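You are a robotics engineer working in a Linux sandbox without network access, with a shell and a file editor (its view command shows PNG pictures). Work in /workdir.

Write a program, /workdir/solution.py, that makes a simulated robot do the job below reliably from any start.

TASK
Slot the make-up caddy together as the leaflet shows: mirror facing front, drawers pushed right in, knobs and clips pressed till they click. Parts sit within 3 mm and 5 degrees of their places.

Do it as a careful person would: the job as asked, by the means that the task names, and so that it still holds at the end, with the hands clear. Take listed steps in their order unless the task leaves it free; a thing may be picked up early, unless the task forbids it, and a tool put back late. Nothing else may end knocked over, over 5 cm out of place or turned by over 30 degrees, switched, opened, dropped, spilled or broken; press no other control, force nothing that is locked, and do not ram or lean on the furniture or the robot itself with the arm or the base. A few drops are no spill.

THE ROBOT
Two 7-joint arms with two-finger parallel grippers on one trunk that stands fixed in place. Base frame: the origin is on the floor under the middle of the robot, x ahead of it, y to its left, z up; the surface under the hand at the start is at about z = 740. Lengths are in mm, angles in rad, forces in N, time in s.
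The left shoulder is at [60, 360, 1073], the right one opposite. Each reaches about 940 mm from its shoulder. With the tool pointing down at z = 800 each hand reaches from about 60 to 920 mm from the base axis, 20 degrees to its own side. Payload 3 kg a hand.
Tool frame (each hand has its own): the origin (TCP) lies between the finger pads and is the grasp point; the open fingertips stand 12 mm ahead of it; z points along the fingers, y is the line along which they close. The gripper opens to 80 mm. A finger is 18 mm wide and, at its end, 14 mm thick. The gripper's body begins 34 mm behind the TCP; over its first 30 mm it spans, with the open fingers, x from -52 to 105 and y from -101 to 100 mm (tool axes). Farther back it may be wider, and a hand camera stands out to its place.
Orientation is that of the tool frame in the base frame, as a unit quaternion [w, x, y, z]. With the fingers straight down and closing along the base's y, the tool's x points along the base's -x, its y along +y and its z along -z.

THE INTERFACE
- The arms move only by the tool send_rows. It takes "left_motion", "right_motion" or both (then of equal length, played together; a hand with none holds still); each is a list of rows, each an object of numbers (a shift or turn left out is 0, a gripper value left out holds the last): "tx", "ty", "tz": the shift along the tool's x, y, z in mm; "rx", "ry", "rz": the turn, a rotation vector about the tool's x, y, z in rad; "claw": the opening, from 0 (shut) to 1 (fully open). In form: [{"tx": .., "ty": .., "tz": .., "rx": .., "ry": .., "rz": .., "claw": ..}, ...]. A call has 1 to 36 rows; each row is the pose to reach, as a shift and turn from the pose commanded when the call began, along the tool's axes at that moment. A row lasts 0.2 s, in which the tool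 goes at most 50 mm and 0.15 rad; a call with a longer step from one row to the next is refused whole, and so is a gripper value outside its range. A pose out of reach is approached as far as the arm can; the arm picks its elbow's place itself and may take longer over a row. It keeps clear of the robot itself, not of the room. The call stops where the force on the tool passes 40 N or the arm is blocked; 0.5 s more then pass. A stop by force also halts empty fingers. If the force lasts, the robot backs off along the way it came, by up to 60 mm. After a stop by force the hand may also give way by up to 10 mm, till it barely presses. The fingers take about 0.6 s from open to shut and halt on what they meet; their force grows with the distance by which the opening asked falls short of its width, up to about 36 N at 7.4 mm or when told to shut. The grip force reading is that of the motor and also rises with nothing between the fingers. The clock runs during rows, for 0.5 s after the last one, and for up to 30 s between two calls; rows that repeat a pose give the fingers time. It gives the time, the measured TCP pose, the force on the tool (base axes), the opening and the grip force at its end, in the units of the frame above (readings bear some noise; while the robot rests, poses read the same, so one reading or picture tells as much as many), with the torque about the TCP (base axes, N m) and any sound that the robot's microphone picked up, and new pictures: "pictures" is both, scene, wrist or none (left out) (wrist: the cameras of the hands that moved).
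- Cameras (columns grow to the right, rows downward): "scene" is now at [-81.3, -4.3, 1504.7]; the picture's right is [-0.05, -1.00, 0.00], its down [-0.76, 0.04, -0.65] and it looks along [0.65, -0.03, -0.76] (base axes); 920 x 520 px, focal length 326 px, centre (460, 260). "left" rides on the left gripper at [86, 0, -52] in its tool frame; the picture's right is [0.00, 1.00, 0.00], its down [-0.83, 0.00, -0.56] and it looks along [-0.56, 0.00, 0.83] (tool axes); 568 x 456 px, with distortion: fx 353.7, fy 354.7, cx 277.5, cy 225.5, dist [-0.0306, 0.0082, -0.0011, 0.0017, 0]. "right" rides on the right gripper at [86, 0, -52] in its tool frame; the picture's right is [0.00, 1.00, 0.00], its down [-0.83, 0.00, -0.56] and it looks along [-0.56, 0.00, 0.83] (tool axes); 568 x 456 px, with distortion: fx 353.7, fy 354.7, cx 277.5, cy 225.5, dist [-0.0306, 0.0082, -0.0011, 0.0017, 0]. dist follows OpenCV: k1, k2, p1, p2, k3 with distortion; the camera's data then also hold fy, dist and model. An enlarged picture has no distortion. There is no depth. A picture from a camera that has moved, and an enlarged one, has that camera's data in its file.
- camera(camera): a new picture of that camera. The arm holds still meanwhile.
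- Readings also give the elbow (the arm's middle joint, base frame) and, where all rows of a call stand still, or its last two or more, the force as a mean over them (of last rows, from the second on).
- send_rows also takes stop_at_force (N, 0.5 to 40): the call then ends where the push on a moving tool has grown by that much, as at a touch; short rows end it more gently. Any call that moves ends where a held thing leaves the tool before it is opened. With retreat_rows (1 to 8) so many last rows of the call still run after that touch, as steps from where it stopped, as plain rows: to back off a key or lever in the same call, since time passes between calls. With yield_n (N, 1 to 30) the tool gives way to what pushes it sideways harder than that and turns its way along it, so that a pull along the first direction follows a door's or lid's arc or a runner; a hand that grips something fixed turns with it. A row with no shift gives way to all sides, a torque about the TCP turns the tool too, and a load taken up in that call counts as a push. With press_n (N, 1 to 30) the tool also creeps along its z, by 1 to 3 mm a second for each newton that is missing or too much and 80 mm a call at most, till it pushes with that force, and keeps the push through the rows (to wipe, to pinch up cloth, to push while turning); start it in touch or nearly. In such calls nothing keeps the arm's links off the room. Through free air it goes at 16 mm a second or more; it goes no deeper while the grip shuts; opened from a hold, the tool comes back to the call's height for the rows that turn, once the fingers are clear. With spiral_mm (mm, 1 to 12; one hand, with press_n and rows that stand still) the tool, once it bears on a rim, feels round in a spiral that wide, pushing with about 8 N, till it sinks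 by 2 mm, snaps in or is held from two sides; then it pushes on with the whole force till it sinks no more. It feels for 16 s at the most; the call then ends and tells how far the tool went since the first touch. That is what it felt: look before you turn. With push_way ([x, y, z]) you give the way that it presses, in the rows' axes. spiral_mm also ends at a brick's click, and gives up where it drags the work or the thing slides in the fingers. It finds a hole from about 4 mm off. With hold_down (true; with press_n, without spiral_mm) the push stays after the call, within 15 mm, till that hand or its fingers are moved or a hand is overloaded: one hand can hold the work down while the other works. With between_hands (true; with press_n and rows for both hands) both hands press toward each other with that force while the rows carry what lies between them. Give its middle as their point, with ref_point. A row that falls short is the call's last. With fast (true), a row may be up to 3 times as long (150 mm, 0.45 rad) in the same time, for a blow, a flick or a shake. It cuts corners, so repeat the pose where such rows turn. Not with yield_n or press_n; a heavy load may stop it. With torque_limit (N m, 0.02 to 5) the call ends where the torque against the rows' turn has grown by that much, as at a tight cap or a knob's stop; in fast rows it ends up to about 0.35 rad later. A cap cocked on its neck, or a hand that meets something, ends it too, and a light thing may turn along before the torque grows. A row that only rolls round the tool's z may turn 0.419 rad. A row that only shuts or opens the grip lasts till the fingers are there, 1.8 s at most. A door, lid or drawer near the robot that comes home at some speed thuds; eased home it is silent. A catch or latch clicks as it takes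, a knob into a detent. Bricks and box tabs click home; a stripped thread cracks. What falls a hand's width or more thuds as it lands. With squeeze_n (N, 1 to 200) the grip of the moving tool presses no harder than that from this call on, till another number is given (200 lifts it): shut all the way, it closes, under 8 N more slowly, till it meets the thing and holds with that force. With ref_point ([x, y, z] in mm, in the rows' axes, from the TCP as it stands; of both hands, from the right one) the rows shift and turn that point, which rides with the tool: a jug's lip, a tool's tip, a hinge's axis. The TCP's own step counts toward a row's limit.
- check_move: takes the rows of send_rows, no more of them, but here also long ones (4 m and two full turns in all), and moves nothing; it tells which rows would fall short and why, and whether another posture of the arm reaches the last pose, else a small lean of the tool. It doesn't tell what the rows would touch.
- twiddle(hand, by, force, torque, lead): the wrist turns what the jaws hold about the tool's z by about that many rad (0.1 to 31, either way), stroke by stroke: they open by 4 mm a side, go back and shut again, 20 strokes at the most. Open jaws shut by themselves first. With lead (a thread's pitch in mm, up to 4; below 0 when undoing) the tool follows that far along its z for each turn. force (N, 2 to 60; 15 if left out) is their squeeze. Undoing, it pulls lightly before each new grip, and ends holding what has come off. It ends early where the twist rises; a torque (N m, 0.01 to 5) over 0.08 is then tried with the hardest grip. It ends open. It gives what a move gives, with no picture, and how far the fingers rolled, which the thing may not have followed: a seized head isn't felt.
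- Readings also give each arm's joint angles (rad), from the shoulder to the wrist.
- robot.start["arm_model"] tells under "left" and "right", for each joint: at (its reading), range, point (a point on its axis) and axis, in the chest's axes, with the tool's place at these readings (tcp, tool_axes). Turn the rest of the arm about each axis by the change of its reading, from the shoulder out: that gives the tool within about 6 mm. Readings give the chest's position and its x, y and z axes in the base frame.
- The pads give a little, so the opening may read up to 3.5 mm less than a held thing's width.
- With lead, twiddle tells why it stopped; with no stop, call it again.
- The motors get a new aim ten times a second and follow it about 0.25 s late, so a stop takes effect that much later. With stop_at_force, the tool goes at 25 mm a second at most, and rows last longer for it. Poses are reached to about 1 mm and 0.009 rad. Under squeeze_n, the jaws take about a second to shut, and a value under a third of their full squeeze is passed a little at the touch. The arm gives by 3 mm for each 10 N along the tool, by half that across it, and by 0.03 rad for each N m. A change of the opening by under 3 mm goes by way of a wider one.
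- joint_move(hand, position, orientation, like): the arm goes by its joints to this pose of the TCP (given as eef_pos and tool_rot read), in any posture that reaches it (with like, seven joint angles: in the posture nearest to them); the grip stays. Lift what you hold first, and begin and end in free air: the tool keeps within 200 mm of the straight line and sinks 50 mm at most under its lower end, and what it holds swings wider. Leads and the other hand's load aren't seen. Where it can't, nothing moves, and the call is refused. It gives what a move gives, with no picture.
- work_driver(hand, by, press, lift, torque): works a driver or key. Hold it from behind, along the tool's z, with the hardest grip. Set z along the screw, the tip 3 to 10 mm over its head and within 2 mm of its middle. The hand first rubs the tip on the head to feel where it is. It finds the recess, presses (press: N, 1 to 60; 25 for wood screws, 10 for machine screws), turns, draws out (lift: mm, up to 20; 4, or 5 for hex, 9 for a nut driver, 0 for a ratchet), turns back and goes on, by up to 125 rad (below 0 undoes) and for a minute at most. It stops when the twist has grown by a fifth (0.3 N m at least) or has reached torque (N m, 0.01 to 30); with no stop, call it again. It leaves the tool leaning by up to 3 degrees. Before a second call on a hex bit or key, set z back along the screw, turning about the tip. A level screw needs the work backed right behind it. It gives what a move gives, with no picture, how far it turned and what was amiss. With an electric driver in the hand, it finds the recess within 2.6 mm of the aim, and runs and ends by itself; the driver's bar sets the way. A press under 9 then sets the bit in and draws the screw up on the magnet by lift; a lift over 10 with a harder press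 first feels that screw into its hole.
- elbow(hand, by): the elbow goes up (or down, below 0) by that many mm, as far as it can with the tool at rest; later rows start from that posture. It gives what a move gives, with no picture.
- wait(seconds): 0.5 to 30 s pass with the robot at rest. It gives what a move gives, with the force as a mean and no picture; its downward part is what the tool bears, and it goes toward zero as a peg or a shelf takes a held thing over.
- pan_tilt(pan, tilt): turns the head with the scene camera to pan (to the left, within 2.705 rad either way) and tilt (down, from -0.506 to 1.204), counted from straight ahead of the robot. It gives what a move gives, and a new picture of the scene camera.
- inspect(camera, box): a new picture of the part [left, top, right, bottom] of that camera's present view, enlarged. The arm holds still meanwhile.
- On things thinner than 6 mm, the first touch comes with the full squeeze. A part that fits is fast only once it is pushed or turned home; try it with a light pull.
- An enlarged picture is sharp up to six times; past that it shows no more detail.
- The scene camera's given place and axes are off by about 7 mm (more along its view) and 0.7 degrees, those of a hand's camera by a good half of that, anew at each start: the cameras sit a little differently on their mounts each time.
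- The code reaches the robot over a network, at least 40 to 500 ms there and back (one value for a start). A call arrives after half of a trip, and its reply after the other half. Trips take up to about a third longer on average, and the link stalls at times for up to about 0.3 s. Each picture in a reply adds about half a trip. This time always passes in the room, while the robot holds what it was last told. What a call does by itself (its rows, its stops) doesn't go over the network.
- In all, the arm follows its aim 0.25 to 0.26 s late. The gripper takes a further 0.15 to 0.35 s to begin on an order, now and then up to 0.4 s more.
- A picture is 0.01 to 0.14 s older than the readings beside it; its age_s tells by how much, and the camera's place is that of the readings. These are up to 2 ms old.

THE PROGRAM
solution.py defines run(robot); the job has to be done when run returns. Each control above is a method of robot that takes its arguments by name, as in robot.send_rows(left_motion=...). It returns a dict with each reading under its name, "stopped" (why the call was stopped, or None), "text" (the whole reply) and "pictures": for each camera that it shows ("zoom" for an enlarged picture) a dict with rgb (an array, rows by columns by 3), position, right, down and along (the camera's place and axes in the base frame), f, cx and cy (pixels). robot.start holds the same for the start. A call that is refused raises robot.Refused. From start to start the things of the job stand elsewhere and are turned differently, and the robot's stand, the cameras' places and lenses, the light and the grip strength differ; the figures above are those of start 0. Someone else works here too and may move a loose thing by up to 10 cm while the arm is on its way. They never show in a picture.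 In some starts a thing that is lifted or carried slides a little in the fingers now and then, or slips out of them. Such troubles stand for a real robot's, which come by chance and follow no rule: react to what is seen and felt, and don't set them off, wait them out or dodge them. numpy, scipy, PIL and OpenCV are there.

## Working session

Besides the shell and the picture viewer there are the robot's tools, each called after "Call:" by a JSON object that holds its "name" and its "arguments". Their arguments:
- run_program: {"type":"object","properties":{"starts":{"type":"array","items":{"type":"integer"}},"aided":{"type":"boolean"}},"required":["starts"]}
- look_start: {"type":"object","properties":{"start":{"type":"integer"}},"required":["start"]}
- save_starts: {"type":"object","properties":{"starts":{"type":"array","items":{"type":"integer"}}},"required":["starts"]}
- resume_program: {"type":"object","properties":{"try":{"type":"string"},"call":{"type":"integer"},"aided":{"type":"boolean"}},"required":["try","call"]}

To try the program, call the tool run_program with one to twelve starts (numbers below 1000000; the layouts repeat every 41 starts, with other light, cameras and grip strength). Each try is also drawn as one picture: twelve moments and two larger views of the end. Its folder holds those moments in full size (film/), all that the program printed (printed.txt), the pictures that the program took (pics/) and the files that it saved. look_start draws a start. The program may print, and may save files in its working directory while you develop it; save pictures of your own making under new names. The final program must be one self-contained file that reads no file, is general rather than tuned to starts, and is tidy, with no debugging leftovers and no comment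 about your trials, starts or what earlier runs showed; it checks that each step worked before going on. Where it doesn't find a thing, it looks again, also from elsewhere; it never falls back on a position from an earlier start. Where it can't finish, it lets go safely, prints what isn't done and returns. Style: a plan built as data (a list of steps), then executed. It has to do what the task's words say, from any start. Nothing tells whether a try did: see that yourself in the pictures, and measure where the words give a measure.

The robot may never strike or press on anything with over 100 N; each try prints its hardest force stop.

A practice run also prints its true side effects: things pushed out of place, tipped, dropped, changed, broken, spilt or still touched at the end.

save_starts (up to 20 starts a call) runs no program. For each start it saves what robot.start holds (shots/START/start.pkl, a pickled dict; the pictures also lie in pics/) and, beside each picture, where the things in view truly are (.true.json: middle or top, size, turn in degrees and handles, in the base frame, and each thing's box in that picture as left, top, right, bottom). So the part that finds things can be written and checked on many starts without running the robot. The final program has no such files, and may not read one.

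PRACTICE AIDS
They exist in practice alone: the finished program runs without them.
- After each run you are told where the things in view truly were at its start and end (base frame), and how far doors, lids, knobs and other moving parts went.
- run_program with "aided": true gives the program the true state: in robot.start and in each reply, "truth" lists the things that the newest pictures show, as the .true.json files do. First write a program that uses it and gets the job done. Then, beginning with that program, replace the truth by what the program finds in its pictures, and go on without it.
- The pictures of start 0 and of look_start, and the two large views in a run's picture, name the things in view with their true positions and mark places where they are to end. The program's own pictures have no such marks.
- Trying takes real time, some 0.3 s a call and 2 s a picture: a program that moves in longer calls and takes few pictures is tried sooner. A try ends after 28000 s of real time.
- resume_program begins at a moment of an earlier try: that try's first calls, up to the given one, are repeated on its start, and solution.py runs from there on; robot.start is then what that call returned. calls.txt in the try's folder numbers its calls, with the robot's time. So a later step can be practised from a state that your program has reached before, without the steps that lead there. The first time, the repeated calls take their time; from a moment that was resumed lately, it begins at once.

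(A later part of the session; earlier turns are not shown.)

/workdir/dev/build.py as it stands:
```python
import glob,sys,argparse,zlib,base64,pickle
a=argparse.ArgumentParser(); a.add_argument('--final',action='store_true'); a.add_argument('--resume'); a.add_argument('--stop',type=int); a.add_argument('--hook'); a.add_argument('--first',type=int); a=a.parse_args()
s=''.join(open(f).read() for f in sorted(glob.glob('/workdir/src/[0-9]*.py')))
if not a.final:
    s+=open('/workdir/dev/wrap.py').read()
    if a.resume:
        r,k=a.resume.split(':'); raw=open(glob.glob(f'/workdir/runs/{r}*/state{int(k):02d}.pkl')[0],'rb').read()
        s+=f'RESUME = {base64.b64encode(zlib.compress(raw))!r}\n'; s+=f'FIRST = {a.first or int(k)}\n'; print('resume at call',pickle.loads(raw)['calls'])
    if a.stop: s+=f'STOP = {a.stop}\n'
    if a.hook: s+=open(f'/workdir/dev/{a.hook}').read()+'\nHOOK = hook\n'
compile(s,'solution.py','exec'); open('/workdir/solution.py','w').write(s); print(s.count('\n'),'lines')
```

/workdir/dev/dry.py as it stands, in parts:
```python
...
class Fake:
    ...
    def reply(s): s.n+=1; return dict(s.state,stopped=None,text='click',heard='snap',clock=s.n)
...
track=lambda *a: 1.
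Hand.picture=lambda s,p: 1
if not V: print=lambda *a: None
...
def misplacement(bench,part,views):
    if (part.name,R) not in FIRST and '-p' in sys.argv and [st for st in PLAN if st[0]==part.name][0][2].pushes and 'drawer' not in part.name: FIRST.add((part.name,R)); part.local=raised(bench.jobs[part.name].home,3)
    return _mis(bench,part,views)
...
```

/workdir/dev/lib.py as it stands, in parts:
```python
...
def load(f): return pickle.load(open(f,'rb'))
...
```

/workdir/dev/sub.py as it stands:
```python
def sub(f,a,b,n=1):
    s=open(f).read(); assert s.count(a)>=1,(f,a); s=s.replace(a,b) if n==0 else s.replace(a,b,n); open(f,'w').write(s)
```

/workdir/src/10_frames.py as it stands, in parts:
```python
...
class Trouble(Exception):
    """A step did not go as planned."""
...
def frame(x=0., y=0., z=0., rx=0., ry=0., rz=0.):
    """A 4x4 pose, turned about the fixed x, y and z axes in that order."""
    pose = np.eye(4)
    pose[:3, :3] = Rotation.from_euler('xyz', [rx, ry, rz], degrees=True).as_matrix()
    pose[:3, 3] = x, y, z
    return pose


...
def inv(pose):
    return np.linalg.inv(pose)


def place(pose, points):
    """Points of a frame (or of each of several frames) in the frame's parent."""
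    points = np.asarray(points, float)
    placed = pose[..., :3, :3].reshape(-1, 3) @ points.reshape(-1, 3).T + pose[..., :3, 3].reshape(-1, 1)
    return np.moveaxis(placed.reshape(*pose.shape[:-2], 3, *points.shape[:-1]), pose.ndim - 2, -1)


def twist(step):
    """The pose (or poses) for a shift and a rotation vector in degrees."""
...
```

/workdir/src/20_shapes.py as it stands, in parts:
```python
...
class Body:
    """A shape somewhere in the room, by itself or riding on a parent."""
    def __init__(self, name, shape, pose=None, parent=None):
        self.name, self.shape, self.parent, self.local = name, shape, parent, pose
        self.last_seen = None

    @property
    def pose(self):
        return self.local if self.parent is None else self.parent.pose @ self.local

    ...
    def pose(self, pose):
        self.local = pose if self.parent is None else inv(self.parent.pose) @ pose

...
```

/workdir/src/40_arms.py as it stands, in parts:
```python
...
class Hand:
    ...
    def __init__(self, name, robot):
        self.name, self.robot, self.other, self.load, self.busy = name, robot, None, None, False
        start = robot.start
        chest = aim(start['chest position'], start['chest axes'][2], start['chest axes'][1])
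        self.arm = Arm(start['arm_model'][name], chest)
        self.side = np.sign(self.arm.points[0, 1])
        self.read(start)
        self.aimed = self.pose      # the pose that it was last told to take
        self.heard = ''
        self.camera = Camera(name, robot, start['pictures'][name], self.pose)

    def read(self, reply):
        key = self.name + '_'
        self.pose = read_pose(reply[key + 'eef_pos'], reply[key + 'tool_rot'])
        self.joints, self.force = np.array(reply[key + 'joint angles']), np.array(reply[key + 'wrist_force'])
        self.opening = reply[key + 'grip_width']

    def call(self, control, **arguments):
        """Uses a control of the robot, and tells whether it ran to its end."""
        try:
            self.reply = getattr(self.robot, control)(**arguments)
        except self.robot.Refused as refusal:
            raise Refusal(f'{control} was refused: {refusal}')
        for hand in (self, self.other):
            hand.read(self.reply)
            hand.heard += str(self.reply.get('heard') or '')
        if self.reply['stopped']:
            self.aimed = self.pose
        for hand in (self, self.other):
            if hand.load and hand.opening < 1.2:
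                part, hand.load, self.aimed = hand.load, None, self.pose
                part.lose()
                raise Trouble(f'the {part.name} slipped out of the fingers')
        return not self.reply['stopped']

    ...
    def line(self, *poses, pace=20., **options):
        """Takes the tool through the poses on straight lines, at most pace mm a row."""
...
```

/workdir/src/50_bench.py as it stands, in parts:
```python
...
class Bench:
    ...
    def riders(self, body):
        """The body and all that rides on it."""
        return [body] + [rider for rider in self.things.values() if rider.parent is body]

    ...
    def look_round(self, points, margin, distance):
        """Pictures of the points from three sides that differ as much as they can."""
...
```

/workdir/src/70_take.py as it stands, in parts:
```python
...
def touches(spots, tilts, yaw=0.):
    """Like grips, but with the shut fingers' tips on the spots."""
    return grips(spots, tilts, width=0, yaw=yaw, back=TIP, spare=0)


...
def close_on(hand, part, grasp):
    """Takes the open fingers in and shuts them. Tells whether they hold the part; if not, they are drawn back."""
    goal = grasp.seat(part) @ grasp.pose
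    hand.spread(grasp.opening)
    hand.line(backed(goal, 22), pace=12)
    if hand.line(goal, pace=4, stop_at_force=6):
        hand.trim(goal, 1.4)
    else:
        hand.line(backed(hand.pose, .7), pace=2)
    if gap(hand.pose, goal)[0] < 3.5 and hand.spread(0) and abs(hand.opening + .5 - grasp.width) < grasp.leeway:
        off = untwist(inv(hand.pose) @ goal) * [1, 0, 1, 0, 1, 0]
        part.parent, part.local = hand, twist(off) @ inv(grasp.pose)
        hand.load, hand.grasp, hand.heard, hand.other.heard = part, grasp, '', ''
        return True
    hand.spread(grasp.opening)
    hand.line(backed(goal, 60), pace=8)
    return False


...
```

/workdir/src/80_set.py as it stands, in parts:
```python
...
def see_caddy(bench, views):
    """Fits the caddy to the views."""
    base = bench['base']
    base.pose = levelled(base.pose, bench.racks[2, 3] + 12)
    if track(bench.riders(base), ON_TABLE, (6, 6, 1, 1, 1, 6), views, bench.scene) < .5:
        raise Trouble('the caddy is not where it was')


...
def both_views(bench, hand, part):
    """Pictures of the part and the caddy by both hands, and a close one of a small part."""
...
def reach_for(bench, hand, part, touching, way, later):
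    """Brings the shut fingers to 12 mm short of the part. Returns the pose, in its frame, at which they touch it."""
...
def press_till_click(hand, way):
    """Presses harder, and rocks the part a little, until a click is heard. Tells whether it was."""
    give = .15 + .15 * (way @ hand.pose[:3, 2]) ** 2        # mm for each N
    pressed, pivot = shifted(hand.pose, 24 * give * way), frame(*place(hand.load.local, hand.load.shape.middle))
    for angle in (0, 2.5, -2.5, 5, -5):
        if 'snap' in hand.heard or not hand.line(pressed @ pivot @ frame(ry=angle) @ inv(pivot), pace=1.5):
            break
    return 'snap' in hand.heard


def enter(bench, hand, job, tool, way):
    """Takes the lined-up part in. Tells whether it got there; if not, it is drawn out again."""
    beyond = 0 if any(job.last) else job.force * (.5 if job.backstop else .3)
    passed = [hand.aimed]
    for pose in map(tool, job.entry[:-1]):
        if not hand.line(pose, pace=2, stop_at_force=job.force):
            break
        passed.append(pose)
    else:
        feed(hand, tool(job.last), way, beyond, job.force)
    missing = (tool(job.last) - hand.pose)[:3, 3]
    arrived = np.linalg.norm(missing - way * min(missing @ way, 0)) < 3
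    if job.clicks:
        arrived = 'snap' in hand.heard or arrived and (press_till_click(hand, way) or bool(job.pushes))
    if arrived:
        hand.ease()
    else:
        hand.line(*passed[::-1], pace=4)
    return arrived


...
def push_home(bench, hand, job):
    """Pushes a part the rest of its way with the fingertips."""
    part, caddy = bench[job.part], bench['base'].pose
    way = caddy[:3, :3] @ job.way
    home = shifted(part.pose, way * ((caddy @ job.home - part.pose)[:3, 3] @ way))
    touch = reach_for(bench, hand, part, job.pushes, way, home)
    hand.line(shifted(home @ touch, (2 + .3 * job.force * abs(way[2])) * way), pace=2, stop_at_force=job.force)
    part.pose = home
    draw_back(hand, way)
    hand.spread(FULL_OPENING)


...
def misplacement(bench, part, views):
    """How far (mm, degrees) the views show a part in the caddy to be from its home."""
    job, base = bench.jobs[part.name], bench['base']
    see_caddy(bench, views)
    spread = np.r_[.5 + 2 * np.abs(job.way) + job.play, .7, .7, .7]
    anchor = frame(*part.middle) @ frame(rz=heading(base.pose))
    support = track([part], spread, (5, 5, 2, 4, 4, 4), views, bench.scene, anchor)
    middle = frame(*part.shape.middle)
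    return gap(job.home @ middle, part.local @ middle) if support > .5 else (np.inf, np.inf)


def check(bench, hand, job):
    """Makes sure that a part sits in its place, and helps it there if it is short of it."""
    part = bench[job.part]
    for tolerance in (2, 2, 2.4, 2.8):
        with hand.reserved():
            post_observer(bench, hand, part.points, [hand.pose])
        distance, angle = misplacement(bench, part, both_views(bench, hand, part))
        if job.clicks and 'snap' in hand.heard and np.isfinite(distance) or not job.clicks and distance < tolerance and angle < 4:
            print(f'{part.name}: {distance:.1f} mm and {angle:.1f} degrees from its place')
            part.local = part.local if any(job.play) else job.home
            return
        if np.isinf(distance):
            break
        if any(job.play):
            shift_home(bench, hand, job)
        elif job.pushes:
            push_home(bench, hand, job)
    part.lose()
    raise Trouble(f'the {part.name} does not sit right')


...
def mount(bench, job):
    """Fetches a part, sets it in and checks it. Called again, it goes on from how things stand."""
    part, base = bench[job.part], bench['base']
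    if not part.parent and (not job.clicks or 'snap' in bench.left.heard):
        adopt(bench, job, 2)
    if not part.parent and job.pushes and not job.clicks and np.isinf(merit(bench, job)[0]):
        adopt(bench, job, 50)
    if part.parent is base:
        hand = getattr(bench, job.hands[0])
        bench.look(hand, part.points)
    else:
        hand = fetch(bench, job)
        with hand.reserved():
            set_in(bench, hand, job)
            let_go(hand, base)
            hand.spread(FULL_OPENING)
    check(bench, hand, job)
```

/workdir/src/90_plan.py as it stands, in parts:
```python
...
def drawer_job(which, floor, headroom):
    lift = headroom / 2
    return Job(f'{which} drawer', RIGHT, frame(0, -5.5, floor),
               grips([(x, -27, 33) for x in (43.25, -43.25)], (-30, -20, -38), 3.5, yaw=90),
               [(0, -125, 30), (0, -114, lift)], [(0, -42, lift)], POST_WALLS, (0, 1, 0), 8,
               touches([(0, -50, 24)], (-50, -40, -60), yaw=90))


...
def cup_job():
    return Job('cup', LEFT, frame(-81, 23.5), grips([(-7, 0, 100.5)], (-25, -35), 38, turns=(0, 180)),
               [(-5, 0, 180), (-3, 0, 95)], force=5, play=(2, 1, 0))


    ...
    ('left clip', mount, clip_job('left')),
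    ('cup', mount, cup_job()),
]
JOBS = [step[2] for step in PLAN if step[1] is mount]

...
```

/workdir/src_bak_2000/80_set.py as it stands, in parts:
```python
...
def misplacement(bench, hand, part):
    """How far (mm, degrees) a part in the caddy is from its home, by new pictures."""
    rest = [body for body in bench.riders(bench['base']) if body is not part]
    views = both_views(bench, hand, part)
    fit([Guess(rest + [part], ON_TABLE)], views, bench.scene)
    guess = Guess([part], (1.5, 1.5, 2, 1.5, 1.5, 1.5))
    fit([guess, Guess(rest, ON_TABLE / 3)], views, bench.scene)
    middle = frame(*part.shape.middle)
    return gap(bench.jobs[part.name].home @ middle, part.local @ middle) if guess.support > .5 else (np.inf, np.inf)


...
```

```bash
cd /workdir; python - <<'EOF'
exec(open('dev/sub.py').read())
f='src/80_set.py'
sub(f,"""        if job.clicks and 'snap' in hand.heard and np.isfinite(distance) or not job.clicks and distance < tolerance and angle < 4:
""","""        if (part.clicked and distance < 4) if job.clicks else (distance < tolerance and angle < 4):
""")
sub(f,"""        if 'snap' in hand.heard or not hand.line(pressed @ pivot @ frame(ry=angle) @ inv(pivot), pace=1.5):
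            break
    return 'snap' in hand.heard
""","""        if hand.load.clicked or not hand.line(pressed @ pivot @ frame(ry=angle) @ inv(pivot), pace=1.5):
            break
    return hand.load.clicked
""")
sub(f,"arrived = 'snap' in hand.heard or arrived and","arrived = hand.load.clicked or arrived and")
sub(f,"(not job.clicks or 'snap' in bench.left.heard)","(not job.clicks or part.clicked)")
sub(f,"""    touch = reach_for(bench, hand, part, job.pushes, way, home)
""","""    touch = reach_for(bench, hand, part, job.pushes, way, home)
    hand.working_on = part
""")
s=open(f).read()
s+='''

def look_over(bench):
    """Looks at the finished caddy from several sides, and sees to every part that is not in its place."""
    views = bench.look_round(np.vstack([body.points for body in bench.riders(bench['base'])]), 10, 340)
    if len(views) < 2:
        raise Trouble('there is no place to look from')
    see_caddy(bench, views)
    doubtful = []
    for job in bench.jobs.values():
        part = bench[job.part]
        before = part.local
        if part.parent is not bench['base'] or np.any(np.greater(misplacement(bench, part, views), (2.5, 4))):
            doubtful.append(job)
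        part.local = before
    for job in doubtful:
        mount(bench, job)
'''
open(f,'w').write(s)
sub(f,"""    job, base = bench.jobs[part.name], bench['base']
    see_caddy(bench, views)
""","""    job, base = bench.jobs[part.name], bench['base']
""")
sub(f,"""        distance, angle = misplacement(bench, part, both_views(bench, hand, part))
""","""        views = both_views(bench, hand, part)
        see_caddy(bench, views)
        distance, angle = misplacement(bench, part, views)
""")
sub('src/20_shapes.py',"        self.last_seen = None\n","        self.last_seen, self.clicked = None, False\n")
f='src/40_arms.py'
sub(f,"        self.heard = ''\n","        self.working_on = None      # the part that a click is put down to\n")
sub(f,"""            hand.heard += str(self.reply.get('heard') or '')
""","""        if self.working_on and 'snap' in str(self.reply.get('heard')):
            self.working_on.clicked = True
""")
sub('src/70_take.py',"        hand.load, hand.grasp, hand.heard, hand.other.heard = part, grasp, '', ''\n","        hand.load, hand.working_on, hand.grasp = part, part, grasp\n")
f='src/90_plan.py'
sub(f,"touches([(0, -50, 24)], (-50, -40, -60), yaw=90))","touches([(x, -50, 24) for x in (0, 27, -27)], (-50, -40, -60), yaw=90))")
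sub(f,"    ('cup', mount, cup_job()),\n","    ('cup', mount, cup_job()),\n    ('look it over', look_over),\n")
EOF
grep -n "heard" src/*.py; grep -h "heard=" runs/022*/log.txt | grep -o "heard=[a-z, ]*" | sort | uniq -c; grep -h "heard=" runs/022_start[16]/log.txt | cut -c1-200 | head -12; python dev/dry.py 2
```

```text
src/40_arms.py:140:        if self.working_on and 'snap' in str(self.reply.get('heard')):
src/80_set.py:126:    """Presses harder, and rocks the part a little, until a click is heard. Tells whether it was."""
     13 heard=snap
      1 heard=snap stops so far
      1 heard=thud
      2 heard=thud stopped 
#489 878.9 r send_ n14 [14.6 -0.  19.3]  {'stop_at_force': 20} -> [ 486.8 -125.8  775.3] F [ -0.3 -12.1  -1.6] T [-0.05  0.02 -0.04] w 12.6  heard=snap
#532 972.5 r send_ n14 [-19.7  -0.2  13.7]  {'stop_at_force': 20} -> [ 487.6 -119.4  824.9] F [ -0.3 -12.7   0.5] T [-0.07  0.   -0.05] w 12.6  heard=snap
#597 1095.9 r send_ n12 [ 1.9  0.1 21.9]  {'stop_at_force': 20} -> [538.3 -30.3 918.5] F [ 0.4 -2.4 10.2] T [-0.02 -0.08  0.  ] w 24.4  heard=snap
#627 1158.5 r send_ n12 [-0.9 -0.  22. ]  {'stop_at_force': 20} -> [442.8 -27.5 918.3] F [ 0.  -2.4 13.6] T [-0.03  0.01  0.  ] w 24.6  heard=snap
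#515 1026.4 r send_ n14 [14.   0.2 19.5]  {'stop_at_force': 20} -> [ 487.  -131.3  773.8] F [  0.6 -10.9   0.3] T [ 0.   -0.01 -0.04] w 12.7  heard=snap
#560 1118.7 r send_ n13 [-13.4  -0.1  19.9]  {'stop_at_force': 20} -> [ 486.9 -125.3  822. ] F [ -0.4 -11.8   0.1] T [-0.03 -0.03 -0.08] w 12.7  heard=snap
#757 1514.9 r send_ n12 [-0.1 -0.5 22. ]  {'stop_at_force': 20} -> [537.6 -28.8 918.5] F [-2.  -2.8 11.5] T [-0.07  0.19  0.01] w 24.4  heard=snap
#808 1620.3 r send_ n12 [ 1.6  0.1 21.9]  {'stop_at_force': 20} -> [441.1 -30.4 917.6] F [ 0.1 -1.2 13.1] T [-0.08 -0.08  0.03] w 24.8  heard=snap stops so far=1, the hardest at 40 N
== start 2
     left left clip -6.1 0.4s [ 0. -0. 15.] z [-0.03  0.26 -0.97] x [-0.12  0.96  0.26] turn 0 lean 0
     aside clear the site : left clip [ 625.7  -192.47  746.25] -> [390.   200.   746.25] True 4s
     aside clear the site : lower knob [ 675.18 -110.7   751.  ] -> [ 410.   -388.79  746.67] True 12sTraceback (most recent call last):
  File "/workdir/dev/dry.py", line 119, in <module>
    try: action(B,*args)
         ~~~~~~^^^^^^^^^
  File "/workdir/src/80_set.py", line 280, in look_over
    views = bench.look_round(np.vstack([body.points for body in bench.riders(bench['base'])]), 10, 340)
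  File "/workdir/src/50_bench.py", line 167, in look_round
    view = self.look_with_either(points, margin, headings=range(-180, 180, 30), slopes=(56, 40, 75),
                                 distances=(distance,), merit=unlike)
  File "/workdir/src/50_bench.py", line 157, in look_with_either
    return next(filter(None, views), None)
  File "/workdir/src/50_bench.py", line 156, in <genexpr>
    views = (self.look(hand, points, margin, **wishes) for hand in hands if not hand.busy)
             ~~~~~~~~~^^^^^^^^^^^^^^^^^^^^^^^^^^^^^^^^
  File "/workdir/src/50_bench.py", line 141, in look
    pose = self.vantage(hand, points, **wishes)
  File "/workdir/src/50_bench.py", line 132, in vantage
    ranked.append((shown * (1 + merit(eyes[k][:3, 3])) - effort, k))
                                ~~~~~^^^^^^^^^^^^^^^^
  File "/workdir/src/50_bench.py", line 164, in unlike
    return 3 * min([1] + [np.linalg.norm(unit(eye - middle) - unit(view.pose[:3, 3] - middle)) for view in views])
                                                                   ^^^^^^^^^
AttributeError: 'int' object has no attribute 'pose'
```

```bash
cd /workdir; python - <<'EOF'
exec(open('dev/sub.py').read())
sub('src/70_take.py',"        part.parent, part.local = hand, twist(off) @ inv(grasp.pose)\n","        part.parent, part.local, part.clicked = hand, twist(off) @ inv(grasp.pose), False\n")
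sub('dev/dry.py',"Hand.picture=lambda s,p: 1","Hand.picture=lambda s,p: Body('view',None,s.pose@s.camera.mount)")
EOF
python dev/dry.py 3 & python dev/dry.py 4; wait; python dev/build.py
```

```text
== start 3
   site [485.   -94.99  -0.  ] calls 462 51s
== start 4
     aside clear the site : right clip [660.99 -55.31 746.25] -> [660.99 -55.31 746.25] False 4s
     aside clear the site : lower knob [651.78 -90.92 746.67] -> [ 650.   -300.    746.67] True 5s
     aside clear round the caddy : right clip [660.99 -55.31 746.25] -> [590.   280.   746.25] True 5s
   site [485.   -94.99  -0.  ] calls 493 67s
2732 lines
```

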